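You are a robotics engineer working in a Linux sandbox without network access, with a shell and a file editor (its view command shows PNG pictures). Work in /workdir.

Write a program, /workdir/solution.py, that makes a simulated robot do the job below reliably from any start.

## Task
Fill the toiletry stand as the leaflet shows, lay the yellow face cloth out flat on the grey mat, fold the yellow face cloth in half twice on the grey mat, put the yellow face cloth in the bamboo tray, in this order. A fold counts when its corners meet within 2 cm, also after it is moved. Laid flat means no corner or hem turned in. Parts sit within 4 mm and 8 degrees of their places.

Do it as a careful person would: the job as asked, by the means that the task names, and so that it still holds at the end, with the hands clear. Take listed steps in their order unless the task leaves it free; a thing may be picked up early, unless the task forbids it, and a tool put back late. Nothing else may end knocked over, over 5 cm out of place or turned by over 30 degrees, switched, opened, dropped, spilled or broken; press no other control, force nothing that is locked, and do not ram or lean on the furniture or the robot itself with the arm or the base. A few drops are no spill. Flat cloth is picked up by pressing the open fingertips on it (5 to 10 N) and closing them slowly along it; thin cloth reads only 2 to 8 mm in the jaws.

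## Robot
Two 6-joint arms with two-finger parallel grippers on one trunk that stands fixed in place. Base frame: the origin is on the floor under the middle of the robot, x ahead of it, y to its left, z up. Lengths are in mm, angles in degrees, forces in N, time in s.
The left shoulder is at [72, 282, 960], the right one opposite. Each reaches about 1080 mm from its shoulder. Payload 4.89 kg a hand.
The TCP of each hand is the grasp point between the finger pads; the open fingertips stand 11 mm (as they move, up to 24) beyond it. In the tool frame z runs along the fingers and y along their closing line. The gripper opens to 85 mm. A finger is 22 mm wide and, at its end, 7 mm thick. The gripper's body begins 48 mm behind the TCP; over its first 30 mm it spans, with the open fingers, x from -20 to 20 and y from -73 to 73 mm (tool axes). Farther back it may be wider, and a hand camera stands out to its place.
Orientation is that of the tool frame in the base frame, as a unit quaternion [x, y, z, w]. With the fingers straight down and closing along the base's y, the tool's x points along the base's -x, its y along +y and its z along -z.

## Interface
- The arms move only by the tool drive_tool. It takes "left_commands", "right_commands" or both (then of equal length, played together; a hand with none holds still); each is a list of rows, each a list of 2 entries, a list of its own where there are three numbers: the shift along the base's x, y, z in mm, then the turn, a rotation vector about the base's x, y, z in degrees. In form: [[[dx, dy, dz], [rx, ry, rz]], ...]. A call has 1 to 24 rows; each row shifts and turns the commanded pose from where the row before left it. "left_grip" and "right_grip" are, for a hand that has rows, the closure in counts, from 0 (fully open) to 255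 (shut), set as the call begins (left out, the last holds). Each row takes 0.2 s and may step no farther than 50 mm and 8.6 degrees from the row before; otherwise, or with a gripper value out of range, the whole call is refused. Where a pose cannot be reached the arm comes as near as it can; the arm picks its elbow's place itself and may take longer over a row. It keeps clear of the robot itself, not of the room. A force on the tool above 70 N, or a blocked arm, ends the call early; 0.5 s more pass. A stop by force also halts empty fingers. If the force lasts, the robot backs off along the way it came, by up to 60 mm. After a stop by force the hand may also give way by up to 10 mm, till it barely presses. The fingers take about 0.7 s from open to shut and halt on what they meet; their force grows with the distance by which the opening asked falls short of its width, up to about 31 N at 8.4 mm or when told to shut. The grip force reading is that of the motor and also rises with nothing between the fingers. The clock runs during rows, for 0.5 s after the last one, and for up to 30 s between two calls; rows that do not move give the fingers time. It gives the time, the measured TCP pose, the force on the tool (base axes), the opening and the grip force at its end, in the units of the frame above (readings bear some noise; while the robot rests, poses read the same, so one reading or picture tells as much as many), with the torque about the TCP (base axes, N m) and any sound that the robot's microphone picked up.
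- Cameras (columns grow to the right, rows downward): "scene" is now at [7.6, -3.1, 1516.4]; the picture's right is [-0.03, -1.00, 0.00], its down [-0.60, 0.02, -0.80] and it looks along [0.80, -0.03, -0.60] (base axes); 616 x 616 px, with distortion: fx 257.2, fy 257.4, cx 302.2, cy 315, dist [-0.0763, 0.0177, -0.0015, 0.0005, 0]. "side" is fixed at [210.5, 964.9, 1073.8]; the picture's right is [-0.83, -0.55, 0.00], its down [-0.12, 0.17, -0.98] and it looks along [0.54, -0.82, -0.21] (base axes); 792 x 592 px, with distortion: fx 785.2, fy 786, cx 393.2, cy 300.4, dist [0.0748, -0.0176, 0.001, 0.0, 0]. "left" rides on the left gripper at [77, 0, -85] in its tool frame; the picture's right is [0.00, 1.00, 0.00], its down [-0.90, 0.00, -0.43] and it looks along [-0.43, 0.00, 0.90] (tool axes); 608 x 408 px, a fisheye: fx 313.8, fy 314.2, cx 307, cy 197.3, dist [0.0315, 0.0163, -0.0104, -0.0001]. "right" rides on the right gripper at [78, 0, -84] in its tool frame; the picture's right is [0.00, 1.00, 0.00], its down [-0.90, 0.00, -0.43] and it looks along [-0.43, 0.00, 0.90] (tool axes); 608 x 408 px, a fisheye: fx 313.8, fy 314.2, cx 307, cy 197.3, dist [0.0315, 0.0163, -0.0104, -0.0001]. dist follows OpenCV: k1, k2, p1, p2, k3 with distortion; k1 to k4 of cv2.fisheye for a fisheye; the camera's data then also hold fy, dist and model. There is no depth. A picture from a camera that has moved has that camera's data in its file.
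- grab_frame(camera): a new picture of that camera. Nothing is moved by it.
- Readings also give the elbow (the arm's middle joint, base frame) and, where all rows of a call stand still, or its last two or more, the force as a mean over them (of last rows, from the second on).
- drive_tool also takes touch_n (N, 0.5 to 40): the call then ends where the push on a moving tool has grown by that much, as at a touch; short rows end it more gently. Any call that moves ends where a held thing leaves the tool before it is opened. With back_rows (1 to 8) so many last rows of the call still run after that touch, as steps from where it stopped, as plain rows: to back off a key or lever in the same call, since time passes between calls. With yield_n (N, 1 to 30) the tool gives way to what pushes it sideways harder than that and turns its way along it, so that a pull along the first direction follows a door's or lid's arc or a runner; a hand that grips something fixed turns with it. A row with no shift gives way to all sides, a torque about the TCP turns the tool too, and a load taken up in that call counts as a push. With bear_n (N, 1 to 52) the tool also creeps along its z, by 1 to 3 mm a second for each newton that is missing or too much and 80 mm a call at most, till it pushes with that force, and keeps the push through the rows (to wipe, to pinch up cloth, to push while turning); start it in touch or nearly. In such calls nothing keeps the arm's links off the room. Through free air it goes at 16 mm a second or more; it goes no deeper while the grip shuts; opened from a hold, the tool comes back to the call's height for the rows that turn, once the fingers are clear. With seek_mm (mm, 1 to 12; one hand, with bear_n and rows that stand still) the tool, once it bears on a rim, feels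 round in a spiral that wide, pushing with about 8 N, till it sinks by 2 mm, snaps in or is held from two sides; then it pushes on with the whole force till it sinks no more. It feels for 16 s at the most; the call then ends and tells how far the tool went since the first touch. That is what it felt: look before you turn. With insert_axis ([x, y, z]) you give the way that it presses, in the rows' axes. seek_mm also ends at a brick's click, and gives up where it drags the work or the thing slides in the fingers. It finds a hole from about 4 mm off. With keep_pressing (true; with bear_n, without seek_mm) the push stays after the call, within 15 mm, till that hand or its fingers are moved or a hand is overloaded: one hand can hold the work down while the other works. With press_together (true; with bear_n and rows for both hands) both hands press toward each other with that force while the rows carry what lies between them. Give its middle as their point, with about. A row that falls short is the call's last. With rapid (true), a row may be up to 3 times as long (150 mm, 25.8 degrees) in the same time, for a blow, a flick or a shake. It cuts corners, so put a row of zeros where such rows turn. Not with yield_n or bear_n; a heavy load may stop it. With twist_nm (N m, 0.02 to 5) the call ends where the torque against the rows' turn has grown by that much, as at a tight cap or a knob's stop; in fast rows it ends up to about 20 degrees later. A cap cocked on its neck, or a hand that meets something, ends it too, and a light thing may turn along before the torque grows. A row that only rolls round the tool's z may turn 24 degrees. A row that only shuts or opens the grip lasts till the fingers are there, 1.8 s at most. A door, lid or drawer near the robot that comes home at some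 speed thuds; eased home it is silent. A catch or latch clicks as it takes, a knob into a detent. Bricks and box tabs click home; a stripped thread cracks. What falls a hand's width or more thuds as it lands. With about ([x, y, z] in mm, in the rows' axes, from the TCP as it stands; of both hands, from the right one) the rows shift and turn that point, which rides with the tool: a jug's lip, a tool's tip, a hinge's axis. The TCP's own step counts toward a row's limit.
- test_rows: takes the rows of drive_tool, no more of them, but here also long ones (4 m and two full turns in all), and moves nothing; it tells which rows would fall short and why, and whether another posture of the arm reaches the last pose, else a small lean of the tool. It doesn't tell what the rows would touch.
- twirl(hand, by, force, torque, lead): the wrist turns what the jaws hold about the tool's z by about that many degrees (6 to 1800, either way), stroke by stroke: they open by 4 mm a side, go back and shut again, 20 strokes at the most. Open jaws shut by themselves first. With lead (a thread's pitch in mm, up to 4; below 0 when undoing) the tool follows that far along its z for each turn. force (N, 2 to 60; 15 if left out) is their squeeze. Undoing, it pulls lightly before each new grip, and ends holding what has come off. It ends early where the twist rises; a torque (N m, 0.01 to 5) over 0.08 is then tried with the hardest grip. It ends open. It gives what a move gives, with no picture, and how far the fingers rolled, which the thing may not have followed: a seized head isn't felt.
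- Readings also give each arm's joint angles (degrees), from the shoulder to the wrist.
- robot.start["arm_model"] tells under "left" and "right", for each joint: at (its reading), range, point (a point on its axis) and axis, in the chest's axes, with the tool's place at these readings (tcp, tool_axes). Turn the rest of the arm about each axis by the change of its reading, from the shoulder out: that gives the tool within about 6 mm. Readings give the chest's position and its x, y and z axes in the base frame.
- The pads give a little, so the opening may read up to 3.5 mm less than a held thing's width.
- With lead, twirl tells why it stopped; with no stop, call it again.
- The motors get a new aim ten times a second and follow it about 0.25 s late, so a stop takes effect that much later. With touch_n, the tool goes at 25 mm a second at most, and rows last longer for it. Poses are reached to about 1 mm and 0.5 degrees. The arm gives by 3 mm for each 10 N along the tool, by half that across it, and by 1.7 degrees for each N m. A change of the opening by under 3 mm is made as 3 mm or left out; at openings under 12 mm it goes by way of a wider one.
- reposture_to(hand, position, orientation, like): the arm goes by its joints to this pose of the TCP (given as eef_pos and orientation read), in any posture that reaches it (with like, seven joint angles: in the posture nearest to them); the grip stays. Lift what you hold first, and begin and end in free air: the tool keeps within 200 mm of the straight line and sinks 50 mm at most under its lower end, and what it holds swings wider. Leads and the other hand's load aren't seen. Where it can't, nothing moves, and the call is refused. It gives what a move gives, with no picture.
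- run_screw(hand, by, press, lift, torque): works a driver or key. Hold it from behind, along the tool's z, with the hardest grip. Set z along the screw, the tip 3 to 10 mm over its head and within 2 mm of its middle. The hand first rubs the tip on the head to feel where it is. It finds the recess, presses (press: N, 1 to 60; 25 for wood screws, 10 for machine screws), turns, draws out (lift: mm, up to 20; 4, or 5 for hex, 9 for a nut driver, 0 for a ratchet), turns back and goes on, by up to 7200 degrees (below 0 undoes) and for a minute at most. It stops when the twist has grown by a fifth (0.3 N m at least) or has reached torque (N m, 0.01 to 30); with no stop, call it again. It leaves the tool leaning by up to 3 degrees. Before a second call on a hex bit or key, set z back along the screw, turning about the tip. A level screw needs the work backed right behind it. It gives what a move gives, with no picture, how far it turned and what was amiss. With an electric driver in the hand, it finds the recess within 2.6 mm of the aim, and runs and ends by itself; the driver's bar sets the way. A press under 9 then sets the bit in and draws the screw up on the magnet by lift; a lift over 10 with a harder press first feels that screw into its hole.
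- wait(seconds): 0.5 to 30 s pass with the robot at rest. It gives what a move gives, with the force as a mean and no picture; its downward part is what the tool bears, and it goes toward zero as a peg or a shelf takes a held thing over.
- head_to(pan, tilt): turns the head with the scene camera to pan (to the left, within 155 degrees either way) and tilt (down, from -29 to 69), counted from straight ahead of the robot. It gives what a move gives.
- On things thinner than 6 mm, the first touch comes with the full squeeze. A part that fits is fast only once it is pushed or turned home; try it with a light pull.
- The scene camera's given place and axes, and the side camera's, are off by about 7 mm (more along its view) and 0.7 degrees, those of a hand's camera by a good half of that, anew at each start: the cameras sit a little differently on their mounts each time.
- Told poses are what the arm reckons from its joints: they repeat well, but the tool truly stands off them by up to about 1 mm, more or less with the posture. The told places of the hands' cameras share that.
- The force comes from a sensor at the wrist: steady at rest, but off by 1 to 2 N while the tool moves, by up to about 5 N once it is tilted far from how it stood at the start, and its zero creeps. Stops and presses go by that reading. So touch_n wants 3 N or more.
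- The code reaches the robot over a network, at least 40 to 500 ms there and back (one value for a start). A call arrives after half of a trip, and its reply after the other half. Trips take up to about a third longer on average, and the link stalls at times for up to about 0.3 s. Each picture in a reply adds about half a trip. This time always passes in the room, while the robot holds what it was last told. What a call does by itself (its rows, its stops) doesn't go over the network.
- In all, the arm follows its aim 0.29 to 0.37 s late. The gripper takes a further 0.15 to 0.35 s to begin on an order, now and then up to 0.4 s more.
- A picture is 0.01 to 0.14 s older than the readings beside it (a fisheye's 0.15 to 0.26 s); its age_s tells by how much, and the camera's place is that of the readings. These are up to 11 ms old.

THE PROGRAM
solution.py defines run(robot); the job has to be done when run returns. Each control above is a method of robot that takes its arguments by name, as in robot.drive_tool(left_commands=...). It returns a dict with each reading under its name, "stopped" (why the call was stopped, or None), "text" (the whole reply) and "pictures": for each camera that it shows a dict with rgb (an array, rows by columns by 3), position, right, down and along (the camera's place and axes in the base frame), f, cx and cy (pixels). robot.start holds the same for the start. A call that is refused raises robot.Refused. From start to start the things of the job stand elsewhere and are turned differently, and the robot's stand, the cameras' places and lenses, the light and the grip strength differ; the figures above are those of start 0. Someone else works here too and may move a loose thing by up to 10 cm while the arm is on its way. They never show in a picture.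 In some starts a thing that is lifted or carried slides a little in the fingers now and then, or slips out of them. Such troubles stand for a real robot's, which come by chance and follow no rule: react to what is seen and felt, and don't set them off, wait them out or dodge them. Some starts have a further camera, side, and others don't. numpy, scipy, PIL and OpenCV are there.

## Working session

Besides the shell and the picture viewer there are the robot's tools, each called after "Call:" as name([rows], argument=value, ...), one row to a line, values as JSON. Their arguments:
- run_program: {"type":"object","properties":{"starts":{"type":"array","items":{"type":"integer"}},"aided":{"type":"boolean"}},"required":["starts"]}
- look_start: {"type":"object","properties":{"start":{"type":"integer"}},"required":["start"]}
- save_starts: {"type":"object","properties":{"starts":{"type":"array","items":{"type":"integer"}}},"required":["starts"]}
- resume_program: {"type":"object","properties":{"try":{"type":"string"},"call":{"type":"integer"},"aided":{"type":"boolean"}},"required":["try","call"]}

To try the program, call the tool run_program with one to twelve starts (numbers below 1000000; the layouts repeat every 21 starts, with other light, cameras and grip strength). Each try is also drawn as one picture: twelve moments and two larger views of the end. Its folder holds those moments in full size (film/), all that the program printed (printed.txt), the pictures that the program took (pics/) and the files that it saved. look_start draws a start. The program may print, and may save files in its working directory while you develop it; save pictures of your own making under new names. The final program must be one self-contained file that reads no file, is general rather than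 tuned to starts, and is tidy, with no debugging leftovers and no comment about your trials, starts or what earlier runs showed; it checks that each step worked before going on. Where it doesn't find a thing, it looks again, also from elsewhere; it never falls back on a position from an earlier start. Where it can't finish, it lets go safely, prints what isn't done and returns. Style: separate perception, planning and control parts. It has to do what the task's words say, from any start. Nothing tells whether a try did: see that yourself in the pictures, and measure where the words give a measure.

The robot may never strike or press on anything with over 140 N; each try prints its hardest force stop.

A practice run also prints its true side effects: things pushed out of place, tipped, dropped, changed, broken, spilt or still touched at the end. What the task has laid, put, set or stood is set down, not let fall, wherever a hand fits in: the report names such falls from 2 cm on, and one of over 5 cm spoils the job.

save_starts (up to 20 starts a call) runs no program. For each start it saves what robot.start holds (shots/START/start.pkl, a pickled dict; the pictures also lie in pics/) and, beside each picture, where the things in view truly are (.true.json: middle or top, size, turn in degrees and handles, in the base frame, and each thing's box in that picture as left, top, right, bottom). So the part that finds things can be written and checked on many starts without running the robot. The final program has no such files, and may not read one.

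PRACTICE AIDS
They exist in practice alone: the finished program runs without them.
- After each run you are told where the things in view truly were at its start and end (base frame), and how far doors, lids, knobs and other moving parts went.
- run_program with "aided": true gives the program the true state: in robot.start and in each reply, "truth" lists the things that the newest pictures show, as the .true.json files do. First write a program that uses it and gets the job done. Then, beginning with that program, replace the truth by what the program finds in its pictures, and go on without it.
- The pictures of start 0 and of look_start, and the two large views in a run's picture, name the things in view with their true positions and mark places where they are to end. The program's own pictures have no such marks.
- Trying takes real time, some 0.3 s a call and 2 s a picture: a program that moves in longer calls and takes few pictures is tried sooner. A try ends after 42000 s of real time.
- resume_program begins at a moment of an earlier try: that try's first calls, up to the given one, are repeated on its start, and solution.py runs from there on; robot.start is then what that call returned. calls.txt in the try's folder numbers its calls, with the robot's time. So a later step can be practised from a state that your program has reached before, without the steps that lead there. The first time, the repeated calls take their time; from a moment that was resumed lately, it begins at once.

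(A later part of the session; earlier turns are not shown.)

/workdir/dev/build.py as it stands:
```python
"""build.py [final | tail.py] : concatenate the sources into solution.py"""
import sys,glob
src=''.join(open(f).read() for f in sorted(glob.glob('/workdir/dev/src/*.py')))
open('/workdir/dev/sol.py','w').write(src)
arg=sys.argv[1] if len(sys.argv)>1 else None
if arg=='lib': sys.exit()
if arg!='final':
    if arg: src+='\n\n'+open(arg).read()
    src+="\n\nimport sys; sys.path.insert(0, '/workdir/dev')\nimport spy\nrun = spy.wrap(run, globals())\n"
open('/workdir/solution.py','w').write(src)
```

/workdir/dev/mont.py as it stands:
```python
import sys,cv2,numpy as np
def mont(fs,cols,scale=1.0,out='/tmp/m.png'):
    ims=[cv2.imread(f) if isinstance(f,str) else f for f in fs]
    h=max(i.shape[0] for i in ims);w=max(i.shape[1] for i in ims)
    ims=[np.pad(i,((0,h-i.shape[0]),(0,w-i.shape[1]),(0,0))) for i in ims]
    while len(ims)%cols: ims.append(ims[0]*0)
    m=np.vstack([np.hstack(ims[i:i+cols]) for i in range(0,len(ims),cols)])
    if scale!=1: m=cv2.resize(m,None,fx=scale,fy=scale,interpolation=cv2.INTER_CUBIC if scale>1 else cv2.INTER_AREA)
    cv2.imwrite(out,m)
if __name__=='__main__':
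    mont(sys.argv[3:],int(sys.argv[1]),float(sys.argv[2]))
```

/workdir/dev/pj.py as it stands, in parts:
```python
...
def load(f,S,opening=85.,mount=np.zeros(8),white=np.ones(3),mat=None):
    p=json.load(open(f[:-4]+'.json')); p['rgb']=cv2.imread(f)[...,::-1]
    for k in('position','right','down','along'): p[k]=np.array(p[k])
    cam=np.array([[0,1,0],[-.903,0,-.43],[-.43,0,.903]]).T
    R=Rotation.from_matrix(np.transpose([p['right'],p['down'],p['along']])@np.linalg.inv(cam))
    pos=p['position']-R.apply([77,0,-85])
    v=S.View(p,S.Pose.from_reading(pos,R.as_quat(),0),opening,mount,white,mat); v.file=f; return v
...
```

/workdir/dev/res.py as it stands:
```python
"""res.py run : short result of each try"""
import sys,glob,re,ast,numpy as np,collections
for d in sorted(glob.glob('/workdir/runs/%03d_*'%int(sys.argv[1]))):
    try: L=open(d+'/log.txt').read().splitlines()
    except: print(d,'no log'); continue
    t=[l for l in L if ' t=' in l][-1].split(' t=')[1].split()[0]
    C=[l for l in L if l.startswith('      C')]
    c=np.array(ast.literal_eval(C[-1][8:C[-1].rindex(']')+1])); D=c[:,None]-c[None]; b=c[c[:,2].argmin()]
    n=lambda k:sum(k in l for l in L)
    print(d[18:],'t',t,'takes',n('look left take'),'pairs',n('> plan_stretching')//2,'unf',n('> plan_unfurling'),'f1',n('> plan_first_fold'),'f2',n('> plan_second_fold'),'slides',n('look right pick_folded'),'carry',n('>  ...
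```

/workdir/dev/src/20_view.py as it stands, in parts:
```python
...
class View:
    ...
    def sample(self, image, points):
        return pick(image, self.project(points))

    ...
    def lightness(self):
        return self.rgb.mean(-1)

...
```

Call:
save_starts(starts=[1080,1081,1082,1083,1084,1085,1086,1087,1088,1089,1090,1091,1092,1093,1094,1095,1096,1097,1098,1099])

```text
shots/1080: start.pkl, pics/000_scene.true.json, pics/000_right.true.json, pics/000_left.true.json, pics/000_side.true.json
shots/1081: start.pkl, pics/000_scene.true.json, pics/000_right.true.json, pics/000_left.true.json, pics/000_side.true.json
shots/1082: start.pkl, pics/000_scene.true.json, pics/000_right.true.json, pics/000_left.true.json, pics/000_side.true.json
shots/1083: start.pkl, pics/000_scene.true.json, pics/000_right.true.json, pics/000_left.true.json, pics/000_side.true.json
shots/1084: start.pkl, pics/000_scene.true.json, pics/000_right.true.json, pics/000_left.true.json, pics/000_side.true.json
shots/1085: start.pkl, pics/000_scene.true.json, pics/000_right.true.json, pics/000_left.true.json, pics/000_side.true.json
shots/1086: start.pkl, pics/000_scene.true.json, pics/000_right.true.json, pics/000_left.true.json, pics/000_side.true.json
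shots/1087: start.pkl, pics/000_scene.true.json, pics/000_right.true.json, pics/000_left.true.json, pics/000_side.true.json
shots/1088: start.pkl, pics/000_scene.true.json, pics/000_right.true.json, pics/000_left.true.json, pics/000_side.true.json
shots/1089: start.pkl, pics/000_scene.true.json, pics/000_right.true.json, pics/000_left.true.json, pics/000_side.true.json
shots/1090: start.pkl, pics/000_scene.true.json, pics/000_right.true.json, pics/000_left.true.json, pics/000_side.true.json
shots/1091: start.pkl, pics/000_scene.true.json, pics/000_right.true.json, pics/000_left.true.json, pics/000_side.true.json
shots/1092: start.pkl, pics/000_scene.true.json, pics/000_right.true.json, pics/000_left.true.json, pics/000_side.true.json
shots/1093: start.pkl, pics/000_scene.true.json, pics/000_right.true.json, pics/000_left.true.json, pics/000_side.true.json
shots/1094: start.pkl, pics/000_scene.true.json, pics/000_right.true.json, pics/000_left.true.json, pics/000_side.true.json
shots/1095: start.pkl, pics/000_scene.true.json, pics/000_right.true.json, pics/000_left.true.json, pics/000_side.true.json
shots/1096: start.pkl, pics/000_scene.true.json, pics/000_right.true.json, pics/000_left.true.json, pics/000_side.true.json
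shots/1097: start.pkl, pics/000_scene.true.json, pics/000_right.true.json, pics/000_left.true.json, pics/000_side.true.json
shots/1098: start.pkl, pics/000_scene.true.json, pics/000_right.true.json, pics/000_left.true.json, pics/000_side.true.json
shots/1099: start.pkl, pics/000_scene.true.json, pics/000_right.true.json, pics/000_left.true.json, pics/000_side.true.json
```

Call:
save_starts(starts=[1100,1101,1102,1103,1104,1105,1106,1107,1108,1109,1110,1111,1112,1113,1114,1115,1116,1117,1118,1119])

```text
shots/1100: start.pkl, pics/000_scene.true.json, pics/000_right.true.json, pics/000_left.true.json, pics/000_side.true.json
shots/1101: start.pkl, pics/000_scene.true.json, pics/000_right.true.json, pics/000_left.true.json, pics/000_side.true.json
shots/1102: start.pkl, pics/000_scene.true.json, pics/000_right.true.json, pics/000_left.true.json, pics/000_side.true.json
shots/1103: start.pkl, pics/000_scene.true.json, pics/000_right.true.json, pics/000_left.true.json, pics/000_side.true.json
shots/1104: start.pkl, pics/000_scene.true.json, pics/000_right.true.json, pics/000_left.true.json, pics/000_side.true.json
shots/1105: start.pkl, pics/000_scene.true.json, pics/000_right.true.json, pics/000_left.true.json, pics/000_side.true.json
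shots/1106: start.pkl, pics/000_scene.true.json, pics/000_right.true.json, pics/000_left.true.json, pics/000_side.true.json
shots/1107: start.pkl, pics/000_scene.true.json, pics/000_right.true.json, pics/000_left.true.json, pics/000_side.true.json
shots/1108: start.pkl, pics/000_scene.true.json, pics/000_right.true.json, pics/000_left.true.json, pics/000_side.true.json
shots/1109: start.pkl, pics/000_scene.true.json, pics/000_right.true.json, pics/000_left.true.json, pics/000_side.true.json
shots/1110: start.pkl, pics/000_scene.true.json, pics/000_right.true.json, pics/000_left.true.json, pics/000_side.true.json
shots/1111: start.pkl, pics/000_scene.true.json, pics/000_right.true.json, pics/000_left.true.json, pics/000_side.true.json
shots/1112: start.pkl, pics/000_scene.true.json, pics/000_right.true.json, pics/000_left.true.json, pics/000_side.true.json
shots/1113: start.pkl, pics/000_scene.true.json, pics/000_right.true.json, pics/000_left.true.json, pics/000_side.true.json
shots/1114: start.pkl, pics/000_scene.true.json, pics/000_right.true.json, pics/000_left.true.json, pics/000_side.true.json
shots/1115: start.pkl, pics/000_scene.true.json, pics/000_right.true.json, pics/000_left.true.json, pics/000_side.true.json
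shots/1116: start.pkl, pics/000_scene.true.json, pics/000_right.true.json, pics/000_left.true.json, pics/000_side.true.json
shots/1117: start.pkl, pics/000_scene.true.json, pics/000_right.true.json, pics/000_left.true.json, pics/000_side.true.json
shots/1118: start.pkl, pics/000_scene.true.json, pics/000_right.true.json, pics/000_left.true.json, pics/000_side.true.json
shots/1119: start.pkl, pics/000_scene.true.json, pics/000_right.true.json, pics/000_left.true.json, pics/000_side.true.json
```

Call:
save_starts(starts=[1120,1121,1122,1123,1124,1125,1126,1127,1128,1129,1130,1131,1132,1133,1134,1135,1136,1137,1138,1139])

```text
shots/1120: start.pkl, pics/000_scene.true.json, pics/000_right.true.json, pics/000_left.true.json, pics/000_side.true.json
shots/1121: start.pkl, pics/000_scene.true.json, pics/000_right.true.json, pics/000_left.true.json, pics/000_side.true.json
shots/1122: start.pkl, pics/000_scene.true.json, pics/000_right.true.json, pics/000_left.true.json, pics/000_side.true.json
shots/1123: start.pkl, pics/000_scene.true.json, pics/000_right.true.json, pics/000_left.true.json, pics/000_side.true.json
shots/1124: start.pkl, pics/000_scene.true.json, pics/000_right.true.json, pics/000_left.true.json, pics/000_side.true.json
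shots/1125: start.pkl, pics/000_scene.true.json, pics/000_right.true.json, pics/000_left.true.json, pics/000_side.true.json
shots/1126: start.pkl, pics/000_scene.true.json, pics/000_right.true.json, pics/000_left.true.json, pics/000_side.true.json
shots/1127: start.pkl, pics/000_scene.true.json, pics/000_right.true.json, pics/000_left.true.json, pics/000_side.true.json
shots/1128: start.pkl, pics/000_scene.true.json, pics/000_right.true.json, pics/000_left.true.json, pics/000_side.true.json
shots/1129: start.pkl, pics/000_scene.true.json, pics/000_right.true.json, pics/000_left.true.json, pics/000_side.true.json
shots/1130: start.pkl, pics/000_scene.true.json, pics/000_right.true.json, pics/000_left.true.json, pics/000_side.true.json
shots/1131: start.pkl, pics/000_scene.true.json, pics/000_right.true.json, pics/000_left.true.json, pics/000_side.true.json
shots/1132: start.pkl, pics/000_scene.true.json, pics/000_right.true.json, pics/000_left.true.json, pics/000_side.true.json
shots/1133: start.pkl, pics/000_scene.true.json, pics/000_right.true.json, pics/000_left.true.json, pics/000_side.true.json
shots/1134: start.pkl, pics/000_scene.true.json, pics/000_right.true.json, pics/000_left.true.json, pics/000_side.true.json
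shots/1135: start.pkl, pics/000_scene.true.json, pics/000_right.true.json, pics/000_left.true.json, pics/000_side.true.json
shots/1136: start.pkl, pics/000_scene.true.json, pics/000_right.true.json, pics/000_left.true.json, pics/000_side.true.json
shots/1137: start.pkl, pics/000_scene.true.json, pics/000_right.true.json, pics/000_left.true.json, pics/000_side.true.json
shots/1138: start.pkl, pics/000_scene.true.json, pics/000_right.true.json, pics/000_left.true.json, pics/000_side.true.json
shots/1139: start.pkl, pics/000_scene.true.json, pics/000_right.true.json, pics/000_left.true.json, pics/000_side.true.json
```

```bash
cd /workdir/dev; cat > ex.py <<'EOF'
"""features of the hands' cameras, per saved start"""
import glob,json,numpy as np,sol as S,pj,sys,cv2
np.set_printoptions(precision=2,suppress=True,linewidth=160)
rows=[]
for d in sorted(glob.glob('/workdir/shots/*'),key=lambda d:int(d.split('/')[-1])):
    T={t['name']:t for c in('scene','left','right') for t in json.load(open(d+f'/pics/000_{c}.true.json'))['things']}
    m=np.array(T['grey mat']['top'][:2]); r=[int(d.split('/')[-1])]
    P=np.array([[m[0]+x,m[1]+y,740] for x in range(-190,260,20) for y in range(-480,520,20) if max(abs(x),abs(y))>185],float)
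    for h in S.HANDS:
        v=pj.load(d+f'/pics/000_{h}.png',S); ok=(v.sample(v.clear,P)>.9)&(v.sample(v.yellowness,P)<.27)
        c=np.stack([v.sample(v.rgb[...,i],P) for i in range(3)],-1)[ok]+6
        c=c[(c.max(1)<250)&(c[:,1]>.75*np.percentile(c[:,1],80))] if len(c) else c
        w=np.median(c/c[:,1:2],0) if len(c)>10 else np.full(3,np.nan)
        g=v.picture['rgb'].astype(np.float32).mean(-1); hi=g-cv2.GaussianBlur(g,(0,0),1.5); mid=(v.lightness>70)&(v.lightness<220)
        noise=100*np.median(np.abs(hi/v.lightness.clip(1))[mid])
        def grad(s): b=cv2.GaussianBlur(g,(0,0),s); return np.percentile(np.hypot(*np.gradient(b))[250:],99.5)
        r+=[np.median(v.lightness[v.clear>.5]),w[0],w[2],noise,grad(.5)/grad(3)]
    rows.append(r)
R=np.array(rows); np.save('/tmp/ex.npy',R)
for i,n in enumerate([h+' '+k for h in 'LR' for k in('light','r','b','noise','sharp')],1):
    o=R[np.isfinite(R[:,i])]; o=o[np.argsort(o[:,i])]; f=lambda a:' '.join(f'{int(x[0])}:{x[i]:.3g}' for x in a)
    print(n,'|',f(o[:4]),'| %.3g |'%np.median(o[:,i]),f(o[-4:]))
EOF
python3 ex.py; python3 - <<'EOF'
import cv2,glob
from mont import mont
ims=[]
for s in range(1020,1140):
    im=cv2.resize(cv2.imread(f'/workdir/shots/{s}/pics/000_left.png')[:340],None,fx=.25,fy=.25,interpolation=cv2.INTER_AREA); cv2.putText(im,str(s),(3,12),0,.45,(0,0,255),1); ims.append(im)
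mont(ims,10)
EOF
```

```text
L light | 17:119 1000:119 1015:124 1023:130 | 164 | 1045:201 21:202 1005:204 16:208
L r | 1049:0.935 1031:0.948 34:0.967 1022:0.987 | 1.05 | 1039:1.11 1117:1.12 1137:1.12 2:1.13
L b | 1117:0.757 1015:0.777 1096:0.783 1055:0.788 | 0.847 | 1135:0.916 1124:0.916 1065:0.93 1031:0.941
L noise | 1113:0.414 25:0.415 1032:0.426 1006:0.428 | 0.644 | 1031:1.2 1133:1.23 1074:1.24 1041:1.26
L sharp | 1103:2.33 6:2.33 1045:2.37 36:2.41 | 3.05 | 1029:3.74 1005:3.76 31:3.85 1133:3.93
R light | 1025:120 1126:121 11:122 1060:122 | 159 | 1084:199 1027:200 14:210 1070:221
R r | 1005:0.959 1109:0.971 1102:0.972 1139:0.985 | 1.05 | 1027:1.12 1115:1.15 1058:1.2 1029:1.29
R b | 1029:0.744 1000:0.768 1117:0.778 1120:0.78 | 0.848 | 1031:0.916 32:0.919 1059:0.921 1053:0.929
R noise | 35:0.375 1015:0.391 1010:0.414 30:0.415 | 0.671 | 1125:1.21 1077:1.22 1133:1.23 1061:1.26
R sharp | 1049:2.31 1059:2.39 1102:2.45 12:2.46 | 3.17 | 29:3.83 27:3.88 1119:3.89 1096:3.89
```

View /tmp/m.png

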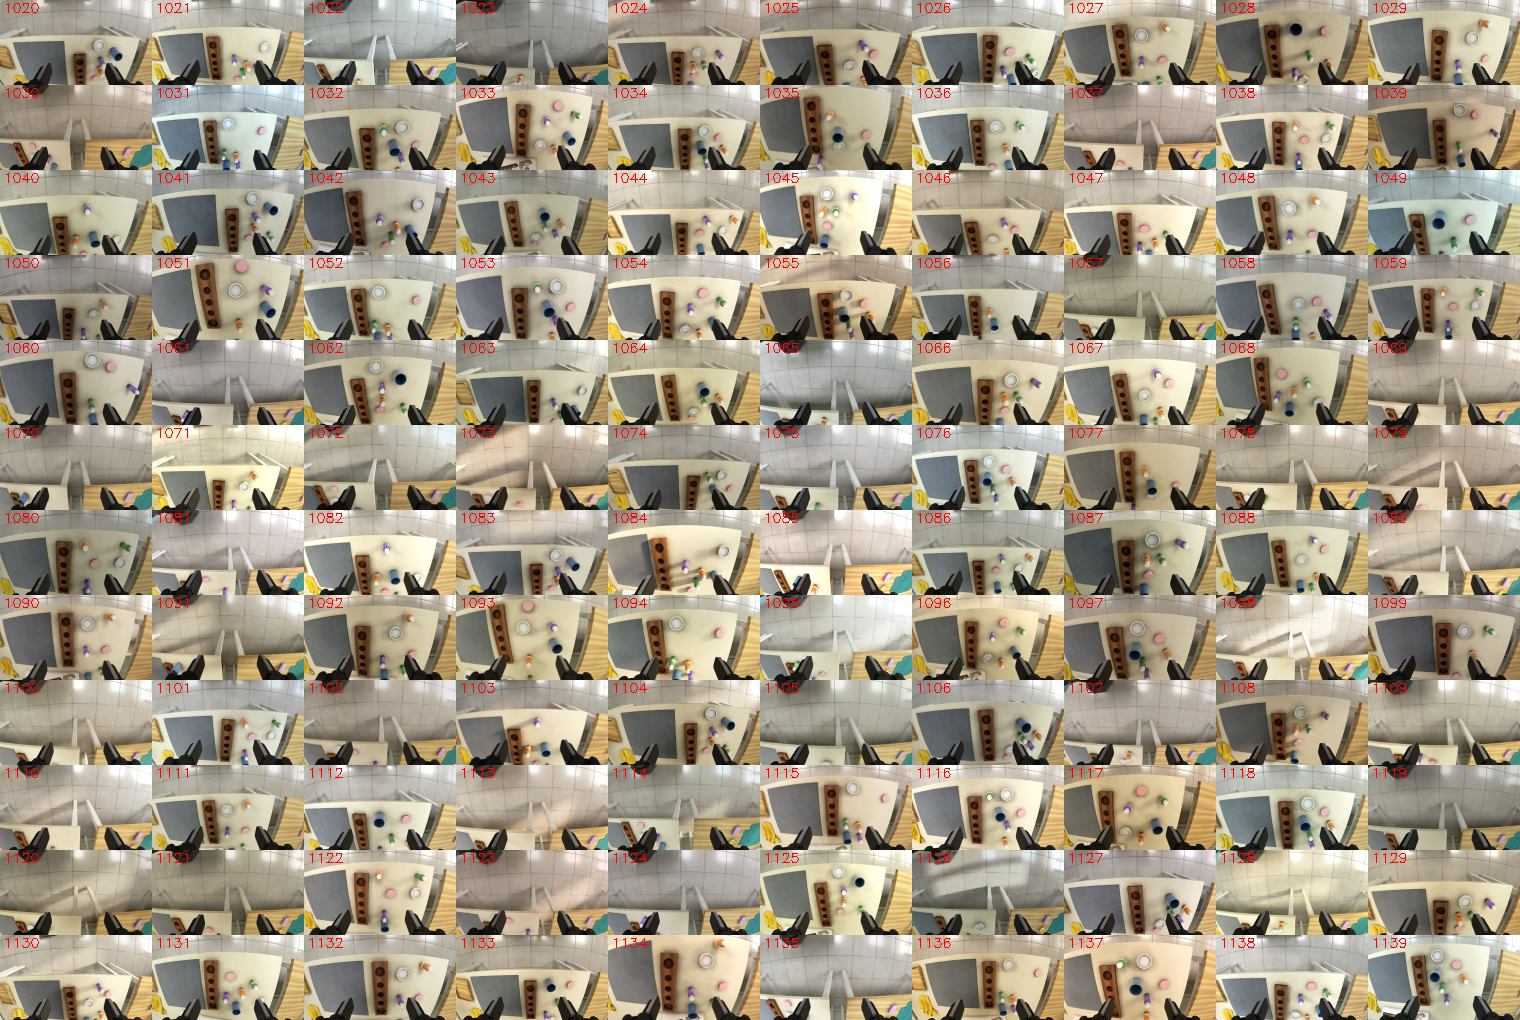

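```bash
cd /workdir/dev; python3 build.py
```

```text
(no output)
```

Call:
run_program(starts=[1084,1055,1028,1103,1098,1073,1015,1031,1049,1045,1070,1133], aided=true)

```text
start 1084: the program ran to its end; ended at 2442 s after 915 calls; force stops 0; side effects: none; picture: runs/089_start1084/film.png
truly, at the start (base frame, mm): toiletry stand middle [792.0, 290.0, 751.0], turned -90.0 degrees; footed soap dish middle [688.0, 591.0, 756.0], turned 78.0 degrees; shampoo bottle middle [865.0, 470.0, 782.0], turned 87.0 degrees; shower gel bottle middle [760.0, 409.0, 782.0], turned 111.0 degrees; lotion bottle middle [802.0, 493.0, 782.0], turned -149.0 degrees; tooth mug middle [835.0, 572.0, 777.0], turned -87.0 degrees; round guest soap middle [947.0, 445.0, 750.0], turned 18.0 degrees; yellow face cloth middle [988.0, -304.0, 759.0], its own corners [[1043.0, -212.0, 743.0], [1039.0, -354.0, 743.0], [1006.0, -409.0, 743.0], [867.0, -231.0, 748.0]], 36% lying open; grey mat top [785.0, 50.0, 743.0], turned -90.0 degrees; bamboo tray top [715.0, -256.0, 746.0], turned -88.0 degrees; bamboo tray middle [715.0, -256.0, 753.0], turned -88.0 degrees
truly, at the end (base frame, mm): toiletry stand middle [792.0, 290.0, 751.0], turned -90.0 degrees; footed soap dish middle [678.0, 289.0, 762.0], turned 112.0 degrees; shampoo bottle middle [743.0, 289.0, 788.0], turned 72.0 degrees; shower gel bottle middle [797.0, 290.0, 788.0], turned 102.0 degrees; lotion bottle middle [851.0, 290.0, 788.0], turned -164.0 degrees; tooth mug middle [913.0, 290.0, 783.0], turned -106.0 degrees; round guest soap middle [678.0, 288.0, 782.0], turned 3.0 degrees; yellow face cloth middle [712.0, -256.0, 758.0], its own corners [[647.0, -319.0, 769.0], [644.0, -322.0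, 751.0], [646.0, -330.0, 757.0], [651.0, -330.0, 762.0]], 26% lying open; grey mat top [785.0, 50.0, 743.0], turned -90.0 degrees; bamboo tray top [715.0, -257.0, 746.0], turned -88.0 degrees

start 1055: the program ran to its end; ended at 1660 s after 665 calls; force stops 0; side effects: none; picture: runs/089_start1055/film.png
truly, at the start (base frame, mm): toiletry stand middle [798.0, 211.0, 751.0], turned -89.0 degrees; footed soap dish middle [642.0, 312.0, 756.0], turned -130.0 degrees; shampoo bottle middle [808.0, 333.0, 782.0], turned 121.0 degrees; shower gel bottle middle [888.0, 358.0, 782.0], turned -159.0 degrees; lotion bottle middle [759.0, 449.0, 782.0], turned -153.0 degrees; tooth mug middle [738.0, 301.0, 777.0], turned -23.0 degrees; round guest soap middle [690.0, 407.0, 750.0], turned -71.0 degrees; yellow face cloth middle [1001.0, -354.0, 757.0], its own corners [[1084.0, -278.0, 743.0], [1029.0, -418.0, 743.0], [979.0, -457.0, 743.0], [920.0, -240.0, 747.0]], 36% lying open; grey mat top [785.0, -50.0, 743.0], turned -90.0 degrees; bamboo tray top [724.0, -410.0, 746.0], turned -85.0 degrees; bamboo tray middle [724.0, -410.0, 753.0], turned -85.0 degrees
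truly, at the end (base frame, mm): toiletry stand middle [798.0, 211.0, 751.0], turned -89.0 degrees; footed soap dish middle [684.0, 210.0, 762.0], turned -138.0 degrees; shampoo bottle middle [749.0, 211.0, 788.0], turned 111.0 degrees; shower gel bottle middle [803.0, 211.0, 788.0], turned -170.0 degrees; lotion bottle middle [858.0, 212.0, 788.0], turned -174.0 degrees; tooth mug middle [919.0, 212.0, 783.0], turned -9.0 degrees; round guest soap middle [684.0, 210.0, 782.0], turned -91.0 degrees; yellow face cloth middle [724.0, -411.0, 758.0], its own corners [[659.0, -478.0, 749.0], [668.0, -487.0, 749.0], [662.0, -486.0, 756.0], [656.0, -473.0, 765.0]], 28% lying open; grey mat top [785.0, -50.0, 743.0], turned -90.0 degrees; bamboo tray top [724.0, -410.0, 746.0], turned -85.0 degrees; bamboo tray middle [724.0, -410.0, 753.0], turned -85.0 degrees

start 1028: the program ran to its end; ended at 1985 s after 794 calls; force stops 0; side effects: none; picture: runs/089_start1028/film.png
truly, at the start (base frame, mm): toiletry stand middle [804.0, 148.0, 751.0], turned -90.0 degrees; footed soap dish middle [974.0, 314.0, 756.0], turned -1.0 degrees; shampoo bottle middle [791.0, 327.0, 782.0], turned 156.0 degrees; shower gel bottle middle [907.0, 258.0, 782.0], turned -115.0 degrees; lotion bottle middle [848.0, 446.0, 782.0], turned -177.0 degrees; tooth mug middle [657.0, 257.0, 777.0], turned -37.0 degrees; round guest soap middle [671.0, 398.0, 750.0], turned 36.0 degrees; yellow face cloth middle [1030.0, -380.0, 758.0], its own corners [[1092.0, -291.0, 743.0], [1073.0, -434.0, 743.0], [1035.0, -485.0, 743.0], [912.0, -300.0, 748.0]], 34% lying open; grey mat top [785.0, -100.0, 743.0], turned -90.0 degrees; bamboo tray top [716.0, -413.0, 746.0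], turned -97.0 degrees; bamboo tray middle [716.0, -413.0, 753.0], turned -97.0 degrees
truly, at the end (base frame, mm): toiletry stand middle [804.0, 148.0, 751.0], turned -90.0 degrees; footed soap dish middle [689.0, 149.0, 762.0], turned -18.0 degrees; shampoo bottle middle [754.0, 147.0, 788.0], turned 143.0 degrees; shower gel bottle middle [809.0, 148.0, 788.0], turned -124.0 degrees; lotion bottle middle [863.0, 148.0, 788.0], turned 162.0 degrees; tooth mug middle [925.0, 147.0, 783.0], turned -39.0 degrees; round guest soap middle [689.0, 147.0, 782.0], turned 16.0 degrees; yellow face cloth middle [713.0, -413.0, 758.0], its own corners [[636.0, -464.0, 770.0], [635.0, -466.0, 750.0], [635.0, -475.0, 756.0], [637.0, -475.0, 762.0]], 27% lying open; grey mat top [785.0, -100.0, 743.0], turned -90.0 degrees; bamboo tray top [716.0, -413.0, 746.0], turned -97.0 degrees; bamboo tray middle [716.0, -413.0, 753.0], turned -97.0 degrees

start 1103: the program ran to its end; ended at 1661 s after 709 calls; force stops 0; side effects: none; picture: runs/089_start1103/film.png
truly, at the start (base frame, mm): toiletry stand middle [841.0, 236.0, 751.0], turned -91.0 degrees; footed soap dish middle [823.0, 554.0, 756.0], turned -127.0 degrees; shampoo bottle middle [978.0, 445.0, 782.0], turned 73.0 degrees; shower gel bottle middle [631.0, 358.0, 782.0], turned -128.0 degrees; lotion bottle middle [802.0, 311.0, 782.0], turned 77.0 degrees; tooth mug middle [793.0, 409.0, 777.0], turned -134.0 degrees; round guest soap middle [946.0, 362.0, 750.0], turned -151.0 degrees; yellow face cloth middle [983.0, -288.0, 760.0], its own corners [[1027.0, -190.0, 743.0], [1036.0, -332.0, 743.0], [1013.0, -389.0, 743.0], [862.0, -219.0, 747.0]], 34% lying open; grey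 mat top [785.0, 0.0, 743.0], turned -90.0 degrees; bamboo tray top [711.0, -346.0, 746.0], turned -99.0 degrees; bamboo tray middle [711.0, -346.0, 753.0], turned -99.0 degrees
truly, at the end (base frame, mm): toiletry stand middle [841.0, 236.0, 751.0], turned -91.0 degrees; footed soap dish middle [727.0, 237.0, 762.0], turned -153.0 degrees; shampoo bottle middle [793.0, 237.0, 788.0], turned 58.0 degrees; shower gel bottle middle [847.0, 236.0, 788.0], turned -135.0 degrees; lotion bottle middle [901.0, 236.0, 788.0], turned 132.0 degrees; tooth mug middle [962.0, 234.0, 783.0], turned -145.0 degrees; round guest soap middle [726.0, 237.0, 782.0], turned -168.0 degrees; yellow face cloth middle [706.0, -347.0, 758.0], its own corners [[628.0, -394.0, 772.0], [627.0, -393.0, 751.0], [627.0, -407.0, 756.0], [627.0, -403.0, 762.0]], 27% lying open; grey mat top [785.0, 0.0, 743.0], turned -90.0 degrees; bamboo tray top [711.0, -346.0, 746.0], turned -99.0 degrees; bamboo tray middle [711.0, -346.0, 753.0], turned -99.0 degrees

start 1098: the program ran to its end; ended at 1089 s after 446 calls; force stops 0; side effects: none; picture: runs/089_start1098/film.png
truly, at the start (base frame, mm): toiletry stand middle [782.0, 245.0, 751.0], turned -91.0 degrees; footed soap dish middle [877.0, 377.0, 756.0], turned 0.0 degrees; shampoo bottle middle [887.0, 547.0, 782.0], turned 13.0 degrees; shower gel bottle middle [980.0, 262.0, 782.0], turned 54.0 degrees; lotion bottle middle [711.0, 334.0, 782.0], turned -162.0 degrees; tooth mug middle [802.0, 368.0, 777.0], turned -6.0 degrees; round guest soap middle [814.0, 521.0, 750.0], turned -1.0 degrees; yellow face cloth middle [984.0, -329.0, 760.0], its own corners [[1045.0, -236.0, 743.0], [1036.0, -377.0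, 743.0], [1005.0, -432.0, 743.0], [865.0, -254.0, 748.0]], 36% lying open; grey mat top [785.0, 0.0, 743.0], turned -90.0 degrees; bamboo tray top [712.0, -332.0, 746.0], turned -93.0 degrees; bamboo tray middle [712.0, -332.0, 753.0], turned -93.0 degrees
truly, at the end (base frame, mm): toiletry stand middle [782.0, 245.0, 751.0], turned -91.0 degrees; footed soap dish middle [667.0, 245.0, 762.0], turned -36.0 degrees; shampoo bottle middle [733.0, 245.0, 788.0], turned -10.0 degrees; shower gel bottle middle [787.0, 245.0, 788.0], turned 50.0 degrees; lotion bottle middle [841.0, 245.0, 788.0], turned -168.0 degrees; tooth mug middle [903.0, 244.0, 783.0], turned -14.0 degrees; round guest soap middle [667.0, 245.0, 782.0], turned -28.0 degrees; yellow face cloth middle [708.0, -333.0, 758.0], its own corners [[637.0, -402.0, 758.0], [637.0, -390.0, 771.0], [639.0, -394.0, 749.0], [644.0, -404.0, 754.0]], 28% lying open; grey mat top [785.0, 0.0, 743.0], turned -90.0 degrees; bamboo tray top [712.0, -332.0, 746.0], turned -93.0 degrees; bamboo tray middle [712.0, -332.0, 753.0], turned -93.0 degrees

start 1073: the program ran to its end; ended at 615 s after 281 calls; force stops 0; side effects: none; picture: runs/089_start1073/film.png
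truly, at the start (base frame, mm): toiletry stand middle [785.0, 250.0, 751.0], turned -90.0 degrees; footed soap dish middle [639.0, 353.0, 756.0], turned -101.0 degrees; shampoo bottle middle [831.0, 325.0, 782.0], turned -151.0 degrees; shower gel bottle middle [943.0, 424.0, 782.0], turned 72.0 degrees; lotion bottle middle [854.0, 404.0, 782.0], turned -142.0 degrees; tooth mug middle [939.0, 341.0, 777.0], turned 2.0 degrees; round guest soap middle [683.0, 554.0, 750.0], turned 155.0 degrees; yellow face cloth middle [991.0, -328.0, 760.0], its own corners [[1052.0, -236.0, 743.0], [1046.0, -376.0, 743.0], [1014.0, -432.0, 743.0], [871.0, -253.0, 748.0]], 36% lying open; grey mat top [785.0, 0.0, 743.0], turned -90.0 degrees; bamboo tray top [709.0, -328.0, 746.0], turned -90.0 degrees; bamboo tray middle [709.0, -328.0, 753.0], turned -90.0 degrees
truly, at the end (base frame, mm): toiletry stand middle [785.0, 250.0, 751.0], turned -90.0 degrees; footed soap dish middle [670.0, 249.0, 762.0], turned -110.0 degrees; shampoo bottle middle [736.0, 250.0, 788.0], turned -97.0 degrees; shower gel bottle middle [789.0, 251.0, 788.0], turned 59.0 degrees; lotion bottle middle [844.0, 250.0, 788.0], turned 163.0 degrees; tooth mug middle [906.0, 250.0, 783.0], turned 41.0 degrees; round guest soap middle [670.0, 250.0, 782.0], turned 132.0 degrees; yellow face cloth middle [705.0, -327.0, 758.0], its own corners [[636.0, -385.0, 769.0], [638.0, -400.0, 760.0], [639.0, -394.0, 754.0], [638.0, -392.0, 749.0]], 27% lying open; grey mat top [785.0, 0.0, 743.0], turned -90.0 degrees; bamboo tray top [709.0, -328.0, 746.0], turned -90.0 degrees; bamboo tray middle [709.0, -328.0, 753.0], turned -90.0 degrees

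start 1015: the program ran to its end; ended at 577 s after 288 calls; force stops 0; side effects: none; picture: runs/089_start1015/film.png
truly, at the start (base frame, mm): toiletry stand middle [804.0, 232.0, 751.0], turned -90.0 degrees; footed soap dish middle [676.0, 327.0, 756.0], turned -68.0 degrees; shampoo bottle middle [663.0, 450.0, 782.0], turned -62.0 degrees; shower gel bottle middle [953.0, 510.0, 782.0], turned 20.0 degrees; lotion bottle middle [804.0, 388.0, 782.0], turned 113.0 degrees; tooth mug middle [955.0, 427.0, 777.0], turned -175.0 degrees; round guest soap middle [981.0, 315.0, 750.0], turned 171.0 degrees; yellow face cloth middle [974.0, -349.0, 759.0], its own corners [[1036.0, -261.0, 743.0], [1017.0, -404.0, 743.0], [976.0, -454.0, 743.0], [857.0, -269.0, 748.0]], 35% lying open; grey mat top [785.0, 0.0, 743.0], turned -90.0 degrees; bamboo tray top [713.0, -356.0, 746.0], turned -87.0 degrees; bamboo tray middle [713.0, -356.0, 753.0], turned -87.0 degrees
truly, at the end (base frame, mm): toiletry stand middle [805.0, 232.0, 751.0], turned -90.0 degrees; footed soap dish middle [690.0, 232.0, 762.0], turned -47.0 degrees; shampoo bottle middle [756.0, 232.0, 788.0], turned -79.0 degrees; shower gel bottle middle [809.0, 232.0, 788.0], turned 1.0 degrees; lotion bottle middle [865.0, 232.0, 788.0], turned 102.0 degrees; tooth mug middle [926.0, 232.0, 783.0], turned -144.0 degrees; round guest soap middle [690.0, 233.0, 782.0], turned 131.0 degrees; yellow face cloth middle [711.0, -353.0, 758.0], its own corners [[648.0, -415.0, 778.0], [647.0, -430.0, 760.0], [650.0, -429.0, 754.0], [645.0, -416.0, 749.0]], 27% lying open; grey mat top [785.0, 0.0, 743.0], turned -90.0 degrees; bamboo tray top [713.0, -356.0, 746.0], turned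 -87.0 degrees; bamboo tray middle [713.0, -356.0, 753.0], turned -87.0 degrees

start 1031: the program ran to its end; ended at 586 s after 285 calls; force stops 0; side effects: none; picture: runs/089_start1031/film.png
truly, at the start (base frame, mm): toiletry stand middle [785.0, 250.0, 751.0], turned -90.0 degrees; footed soap dish middle [639.0, 353.0, 756.0], turned -101.0 degrees; shampoo bottle middle [831.0, 325.0, 782.0], turned -151.0 degrees; shower gel bottle middle [943.0, 424.0, 782.0], turned 72.0 degrees; lotion bottle middle [854.0, 404.0, 782.0], turned -142.0 degrees; tooth mug middle [939.0, 341.0, 777.0], turned 2.0 degrees; round guest soap middle [683.0, 554.0, 750.0], turned 155.0 degrees; yellow face cloth middle [991.0, -328.0, 760.0], its own corners [[1052.0, -236.0, 743.0], [1046.0, -376.0, 743.0], [1014.0, -432.0, 743.0], [871.0, -253.0, 748.0]], 36% lying open; grey mat top [785.0, 0.0, 743.0], turned -90.0 degrees; bamboo tray top [709.0, -328.0, 746.0], turned -90.0 degrees; bamboo tray middle [709.0, -328.0, 753.0], turned -90.0 degrees
truly, at the end (base frame, mm): toiletry stand middle [785.0, 249.0, 751.0], turned -90.0 degrees; footed soap dish middle [670.0, 248.0, 762.0], turned -111.0 degrees; shampoo bottle middle [735.0, 249.0, 788.0], turned -114.0 degrees; shower gel bottle middle [790.0, 248.0, 788.0], turned 60.0 degrees; lotion bottle middle [844.0, 249.0, 788.0], turned 176.0 degrees; tooth mug middle [906.0, 249.0, 783.0], turned 41.0 degrees; round guest soap middle [671.0, 247.0, 782.0], turned 126.0 degrees; yellow face cloth middle [707.0, -322.0, 759.0], its own corners [[649.0, -398.0, 759.0], [641.0, -380.0, 765.0], [643.0, -393.0, 749.0], [640.0, -393.0, 755.0]], 26% lying open; grey mat top [785.0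, 0.0, 743.0], turned -90.0 degrees; bamboo tray top [709.0, -328.0, 746.0], turned -90.0 degrees; bamboo tray middle [709.0, -328.0, 753.0], turned -90.0 degrees

start 1049: the program ran to its end; ended at 3095 s after 1279 calls; force stops 0; side effects: none; picture: runs/089_start1049/film.png
truly, at the start (base frame, mm): toiletry stand middle [804.0, 148.0, 751.0], turned -90.0 degrees; footed soap dish middle [974.0, 314.0, 756.0], turned -1.0 degrees; shampoo bottle middle [791.0, 327.0, 782.0], turned 156.0 degrees; shower gel bottle middle [907.0, 258.0, 782.0], turned -115.0 degrees; lotion bottle middle [848.0, 446.0, 782.0], turned -177.0 degrees; tooth mug middle [657.0, 257.0, 777.0], turned -37.0 degrees; round guest soap middle [671.0, 398.0, 750.0], turned 36.0 degrees; yellow face cloth middle [1030.0, -380.0, 758.0], its own corners [[1092.0, -291.0, 743.0], [1073.0, -434.0, 743.0], [1035.0, -485.0, 743.0], [912.0, -300.0, 748.0]], 34% lying open; grey mat top [785.0, -100.0, 743.0], turned -90.0 degrees; bamboo tray top [716.0, -413.0, 746.0], turned -97.0 degrees; bamboo tray middle [716.0, -413.0, 753.0], turned -97.0 degrees
truly, at the end (base frame, mm): toiletry stand middle [804.0, 148.0, 751.0], turned -90.0 degrees; footed soap dish middle [689.0, 149.0, 762.0], turned -17.0 degrees; shampoo bottle middle [755.0, 148.0, 788.0], turned 143.0 degrees; shower gel bottle middle [809.0, 148.0, 788.0], turned -125.0 degrees; lotion bottle middle [863.0, 148.0, 788.0], turned 172.0 degrees; tooth mug middle [925.0, 147.0, 783.0], turned -40.0 degrees; round guest soap middle [689.0, 148.0, 782.0], turned 15.0 degrees; yellow face cloth middle [714.0, -411.0, 761.0], its own corners [[643.0, -466.0, 749.0], [635.0, -458.0, 770.0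], [636.0, -475.0, 761.0], [639.0, -465.0, 755.0]], 26% lying open; grey mat top [785.0, -100.0, 743.0], turned -90.0 degrees; bamboo tray top [716.0, -413.0, 746.0], turned -97.0 degrees; bamboo tray middle [716.0, -413.0, 753.0], turned -97.0 degrees

start 1045: the program ran to its end; ended at 616 s after 286 calls; force stops 0; side effects: none; picture: runs/089_start1045/film.png
truly, at the start (base frame, mm): toiletry stand middle [829.0, 241.0, 751.0], turned -92.0 degrees; footed soap dish middle [664.0, 357.0, 756.0], turned -79.0 degrees; shampoo bottle middle [744.0, 401.0, 782.0], turned -69.0 degrees; shower gel bottle middle [670.0, 483.0, 782.0], turned -145.0 degrees; lotion bottle middle [748.0, 334.0, 782.0], turned -99.0 degrees; tooth mug middle [940.0, 330.0, 777.0], turned -12.0 degrees; round guest soap middle [846.0, 349.0, 750.0], turned 95.0 degrees; yellow face cloth middle [996.0, -306.0, 761.0], its own corners [[1087.0, -242.0, 743.0], [1024.0, -367.0, 743.0], [983.0, -409.0, 745.0], [910.0, -193.0, 748.0]], 36% lying open; grey mat top [785.0, 0.0, 743.0], turned -90.0 degrees; bamboo tray top [723.0, -348.0, 746.0], turned -99.0 degrees; bamboo tray middle [723.0, -348.0, 753.0], turned -99.0 degrees
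truly, at the end (base frame, mm): toiletry stand middle [829.0, 241.0, 751.0], turned -92.0 degrees; footed soap dish middle [715.0, 246.0, 762.0], turned -89.0 degrees; shampoo bottle middle [781.0, 244.0, 788.0], turned -82.0 degrees; shower gel bottle middle [834.0, 242.0, 788.0], turned -164.0 degrees; lotion bottle middle [888.0, 240.0, 788.0], turned -58.0 degrees; tooth mug middle [950.0, 237.0, 783.0], turned -3.0 degrees; round guest soap middle [715.0, 246.0, 782.0], turned 86.0 degrees; yellow face cloth middle [721.0, -351.0, 758.0], its own corners [[644.0, -412.0, 758.0], [643.0, -398.0, 765.0], [643.0, -405.0, 749.0], [648.0, -412.0, 752.0]], 28% lying open; grey mat top [785.0, 0.0, 743.0], turned -90.0 degrees; bamboo tray top [723.0, -348.0, 746.0], turned -99.0 degrees; bamboo tray middle [723.0, -348.0, 753.0], turned -99.0 degrees

start 1070: the program ran to its end; ended at 622 s after 282 calls; force stops 0; side effects: none; picture: runs/089_start1070/film.png
truly, at the start (base frame, mm): toiletry stand middle [804.0, 148.0, 751.0], turned -90.0 degrees; footed soap dish middle [974.0, 314.0, 756.0], turned -1.0 degrees; shampoo bottle middle [791.0, 327.0, 782.0], turned 156.0 degrees; shower gel bottle middle [907.0, 258.0, 782.0], turned -115.0 degrees; lotion bottle middle [848.0, 446.0, 782.0], turned -177.0 degrees; tooth mug middle [657.0, 257.0, 777.0], turned -37.0 degrees; round guest soap middle [671.0, 398.0, 750.0], turned 36.0 degrees; yellow face cloth middle [1030.0, -380.0, 758.0], its own corners [[1092.0, -291.0, 743.0], [1073.0, -434.0, 743.0], [1035.0, -485.0, 743.0], [912.0, -300.0, 748.0]], 34% lying open; grey mat top [785.0, -100.0, 743.0], turned -90.0 degrees; bamboo tray top [716.0, -413.0, 746.0],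 turned -97.0 degrees; bamboo tray middle [716.0, -413.0, 753.0], turned -97.0 degrees
truly, at the end (base frame, mm): toiletry stand middle [803.0, 148.0, 751.0], turned -90.0 degrees; footed soap dish middle [688.0, 149.0, 762.0], turned -18.0 degrees; shampoo bottle middle [754.0, 148.0, 788.0], turned 143.0 degrees; shower gel bottle middle [809.0, 148.0, 788.0], turned -125.0 degrees; lotion bottle middle [862.0, 148.0, 788.0], turned 162.0 degrees; tooth mug middle [925.0, 148.0, 783.0], turned -39.0 degrees; round guest soap middle [689.0, 149.0, 782.0], turned 16.0 degrees; yellow face cloth middle [712.0, -414.0, 758.0], its own corners [[640.0, -467.0, 770.0], [636.0, -478.0, 761.0], [637.0, -479.0, 755.0], [634.0, -469.0, 749.0]], 27% lying open; grey mat top [785.0, -100.0, 743.0], turned -90.0 degrees; bamboo tray top [716.0, -413.0, 746.0], turned -97.0 degrees; bamboo tray middle [716.0, -413.0, 753.0], turned -97.0 degrees

start 1133: the program ran to its end; ended at 1372 s after 569 calls; force stops 0; side effects: none; picture: runs/089_start1133/film.png
truly, at the start (base frame, mm): toiletry stand middle [804.0, 148.0, 751.0], turned -90.0 degrees; footed soap dish middle [974.0, 314.0, 756.0], turned -1.0 degrees; shampoo bottle middle [791.0, 327.0, 782.0], turned 156.0 degrees; shower gel bottle middle [907.0, 258.0, 782.0], turned -115.0 degrees; lotion bottle middle [848.0, 446.0, 782.0], turned -177.0 degrees; tooth mug middle [657.0, 257.0, 777.0], turned -37.0 degrees; round guest soap middle [671.0, 398.0, 750.0], turned 36.0 degrees; yellow face cloth middle [1030.0, -380.0, 758.0], its own corners [[1092.0, -291.0, 743.0], [1073.0, -434.0, 743.0], [1035.0, -485.0, 743.0], [912.0, -300.0, 748.0]], 34% lying open; grey mat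 top [785.0, -100.0, 743.0], turned -90.0 degrees; bamboo tray top [716.0, -413.0, 746.0], turned -97.0 degrees; bamboo tray middle [716.0, -413.0, 753.0], turned -97.0 degrees
truly, at the end (base frame, mm): toiletry stand middle [804.0, 148.0, 751.0], turned -90.0 degrees; footed soap dish middle [689.0, 149.0, 762.0], turned -17.0 degrees; shampoo bottle middle [754.0, 149.0, 788.0], turned 143.0 degrees; shower gel bottle middle [809.0, 148.0, 788.0], turned -124.0 degrees; lotion bottle middle [862.0, 147.0, 788.0], turned 162.0 degrees; tooth mug middle [925.0, 148.0, 783.0], turned -40.0 degrees; round guest soap middle [690.0, 149.0, 782.0], turned 16.0 degrees; yellow face cloth middle [714.0, -414.0, 758.0], its own corners [[635.0, -460.0, 768.0], [638.0, -476.0, 758.0], [639.0, -474.0, 752.0], [635.0, -465.0, 749.0]], 27% lying open; grey mat top [785.0, -100.0, 743.0], turned -90.0 degrees; bamboo tray top [716.0, -413.0, 746.0], turned -97.0 degrees; bamboo tray middle [716.0, -413.0, 753.0], turned -97.0 degrees
```

```bash
cd /workdir/dev; python3 res.py 89 | cut -c1-170; cat stages.py | head -30; cat gaps.py; ls ../runs/089_start1084 | wc -l
```

```text
start1015 t 577 takes 7 pairs 2 unf 1 f1 1 f2 1 slides 1 carry 1 xy 15 3d 29 [[5, -13, 5], [2, -14, 11], [3, 1, 29]] ['Done: the stand is filled, and the folded cloth lie
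start1028 t 1985 takes 6 pairs 20 unf 7 f1 6 f2 3 slides 3 carry 3 xy 11 3d 20 [[0, -9, 6], [2, -9, 12], [1, 2, 20]] ['Done: the stand is filled, and the folded cloth lie
start1031 t 586 takes 6 pairs 3 unf 1 f1 1 f2 1 slides 1 carry 1 xy 20 3d 21 [[-3, 0, 6], [6, -5, 10], [-2, 13, 16]] ['Done: the stand is filled, and the folded cloth lie
start1045 t 616 takes 6 pairs 3 unf 1 f1 1 f2 1 slides 1 carry 1 xy 15 3d 20 [[5, -7, 3], [1, -7, 9], [0, 7, 16]] ['Done: the stand is filled, and the folded cloth lies i
start1049 t 3094 takes 7 pairs 36 unf 13 f1 9 f2 4 slides 4 carry 4 xy 17 3d 24 [[-4, 1, 6], [-7, -9, 12], [-8, 8, 21]] ['Done: the stand is filled, and the folded cloth 
start1055 t 1660 takes 7 pairs 15 unf 6 f1 3 f2 2 slides 2 carry 2 xy 18 3d 24 [[9, -9, 0], [3, -8, 7], [-3, 5, 16]] ['Done: the stand is filled, and the folded cloth lie
start1070 t 622 takes 6 pairs 2 unf 1 f1 1 f2 1 slides 1 carry 1 xy 12 3d 22 [[3, -10, 6], [2, -9, 12], [6, 2, 21]] ['Done: the stand is filled, and the folded cloth lies
start1073 t 615 takes 7 pairs 2 unf 1 f1 1 f2 1 slides 1 carry 1 xy 15 3d 21 [[1, -2, 5], [0, -8, 11], [-2, 7, 20]] ['Done: the stand is filled, and the folded cloth lies
start1084 t 2442 takes 6 pairs 22 unf 13 f1 4 f2 4 slides 2 carry 1 xy 12 3d 18 [[2, -8, 6], [7, -8, 11], [3, 3, 18]] ['Done: the stand is filled, and the folded cloth li
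start1098 t 1089 takes 7 pairs 5 unf 5 f1 2 f2 2 slides 2 carry 1 xy 16 3d 23 [[5, -10, 5], [-2, -8, 9], [-2, 4, 22]] ['Done: the stand is filled, and the folded cloth li
start1103 t 1661 takes 7 pairs 13 unf 7 f1 4 f2 4 slides 4 carry 4 xy 14 3d 21 [[0, -14, 5], [0, -10, 11], [1, -1, 21]] ['Done: the stand is filled, and the folded cloth 
start1133 t 1372 takes 6 pairs 10 unf 5 f1 3 f2 3 slides 3 carry 3 xy 16 3d 22 [[4, -9, 3], [3, -11, 9], [0, 5, 19]] ['Done: the stand is filled, and the folded cloth lie
"""stages.py run : true corner offsets (cloth frame) and perceived sizes after each stage"""
import sys,glob,numpy as np,re,ast
M={}
for r in sys.argv[1:]:
  for d in sorted(glob.glob('/workdir/runs/%03d_*'%int(r))):
    L=open(d+'/log.txt').read().splitlines(); out=[]; c=None; last=None; order=None; stage='fold2'
    for i,l in enumerate(L):
        if l.startswith('      C'): c=np.array(eval(l[8:l.rindex(']')+1]))
        if '> plan_second_fold' in l: order=None; stage='fold2'
        if '> plan_push' in l or '> plan_slide' in l: stage='push'
        if '> plan_carry' in l: stage='tray'
        if '> find_cloth Cloth([' in l: last=(re.sub(r'\s+',' ',l[l.index('(')+1:l.index(' whole')]),c,np.array(ast.literal_eval(l[l.index('[['):l.rindex(']]')+2]),float))
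        m=re.search(r'> (judge_folded|judge_flat) (\w+)',l)
        if m and last and (m[2]=='True' or m[1]=='judge_folded'):
            s,q,K=last; last=None
            if m[1]=='judge_flat': out.append(f'flat {s} z{(q[:,2]-746).tolist()}')
            elif np.ptp(q[:,:2],axis=0).max()>150:
                P=q[np.argsort(-q[:,1])]; o=[np.diff(p[np.argsort(p[:,2])],axis=0)[0].tolist() for p in (P[:2],P[2:])]; out.append(f'half {m[2][0]} {s} {o}'); M.setdefault('half',[]).append(o)
            else:
                if order is None: order=np.argsort(q[:,2])
                b=q[order].astype(float); D=q[:,None]-q[None]; K=np.roll(K,-np.linalg.norm(K-q[:,:2].mean(0),axis=1).argmin(),0); u=K[2]-K[0]; a=np.arctan2(u[1],u[0])-np.pi/4
                o=b[1:]-b[0]; o[:,:2]=o[:,:2]@np.array([[np.cos(a),-np.sin(a)],[np.sin(a),np.cos(a)]]); xy=np.linalg.norm(D[...,:2],axis=2).max()
                out.append(f'{stage:5s} {m[2][0]} {s} {o.round().astype(int).tolist()} xy{xy:.0f}')
                if xy<35: M.setdefault(stage,[]).append(o)
    if out: print(d[14:]); print('\n'.join('  '+o.replace(', ',',') for o in out))
for k,v in M.items(): print(k,len(v),'mean',np.mean(v,0).round(1).tolist(),'sd',np.std(v,0).round(1).tolist())
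"""gaps.py run.. : the sequence of judgements, with seen / true gaps"""
import sys,glob,re,ast,numpy as np
for r in sys.argv[1:]:
  for d in sorted(glob.glob('/workdir/runs/%03d_*'%int(r))):
    out=[]; c=None; pos=None; hand=None
    for l in open(d+'/log.txt'):
        if l.startswith('      C'): c=np.array(ast.literal_eval(l[8:l.rindex(']')+1]))
        m=re.search(r'look (\w+) gap_at',l)
        if m: hand=m[1]
        if '> find_corner_gap' in l:
            s=float(l.split()[2]); t='?'
            if c is not None:
                q=c[:,:2]
                if np.ptp(q,axis=0).max()>150: q=q[np.argsort(q[:,1])][2:] if hand=='left' else q[np.argsort(q[:,1])][:2]
                t='%.0f'%np.linalg.norm(q[:,None]-q,axis=2).max()
            out.append(f'{s:.0f}/{t}')
        for k,v in (('plan_unfurling','u'),('plan_corner_pair Pinch','p'),('plan_first_fold','F1'),('plan_second_fold','F2'),('look right pick_folded','push'),('plan_carry','CARRY'),('judge_folded False','x'),('judge_unmoved False','MOVED'),('plan_middle','m')):
            if k in l: out.append(v)
    print(d[18:],' '.join(out))
200
```

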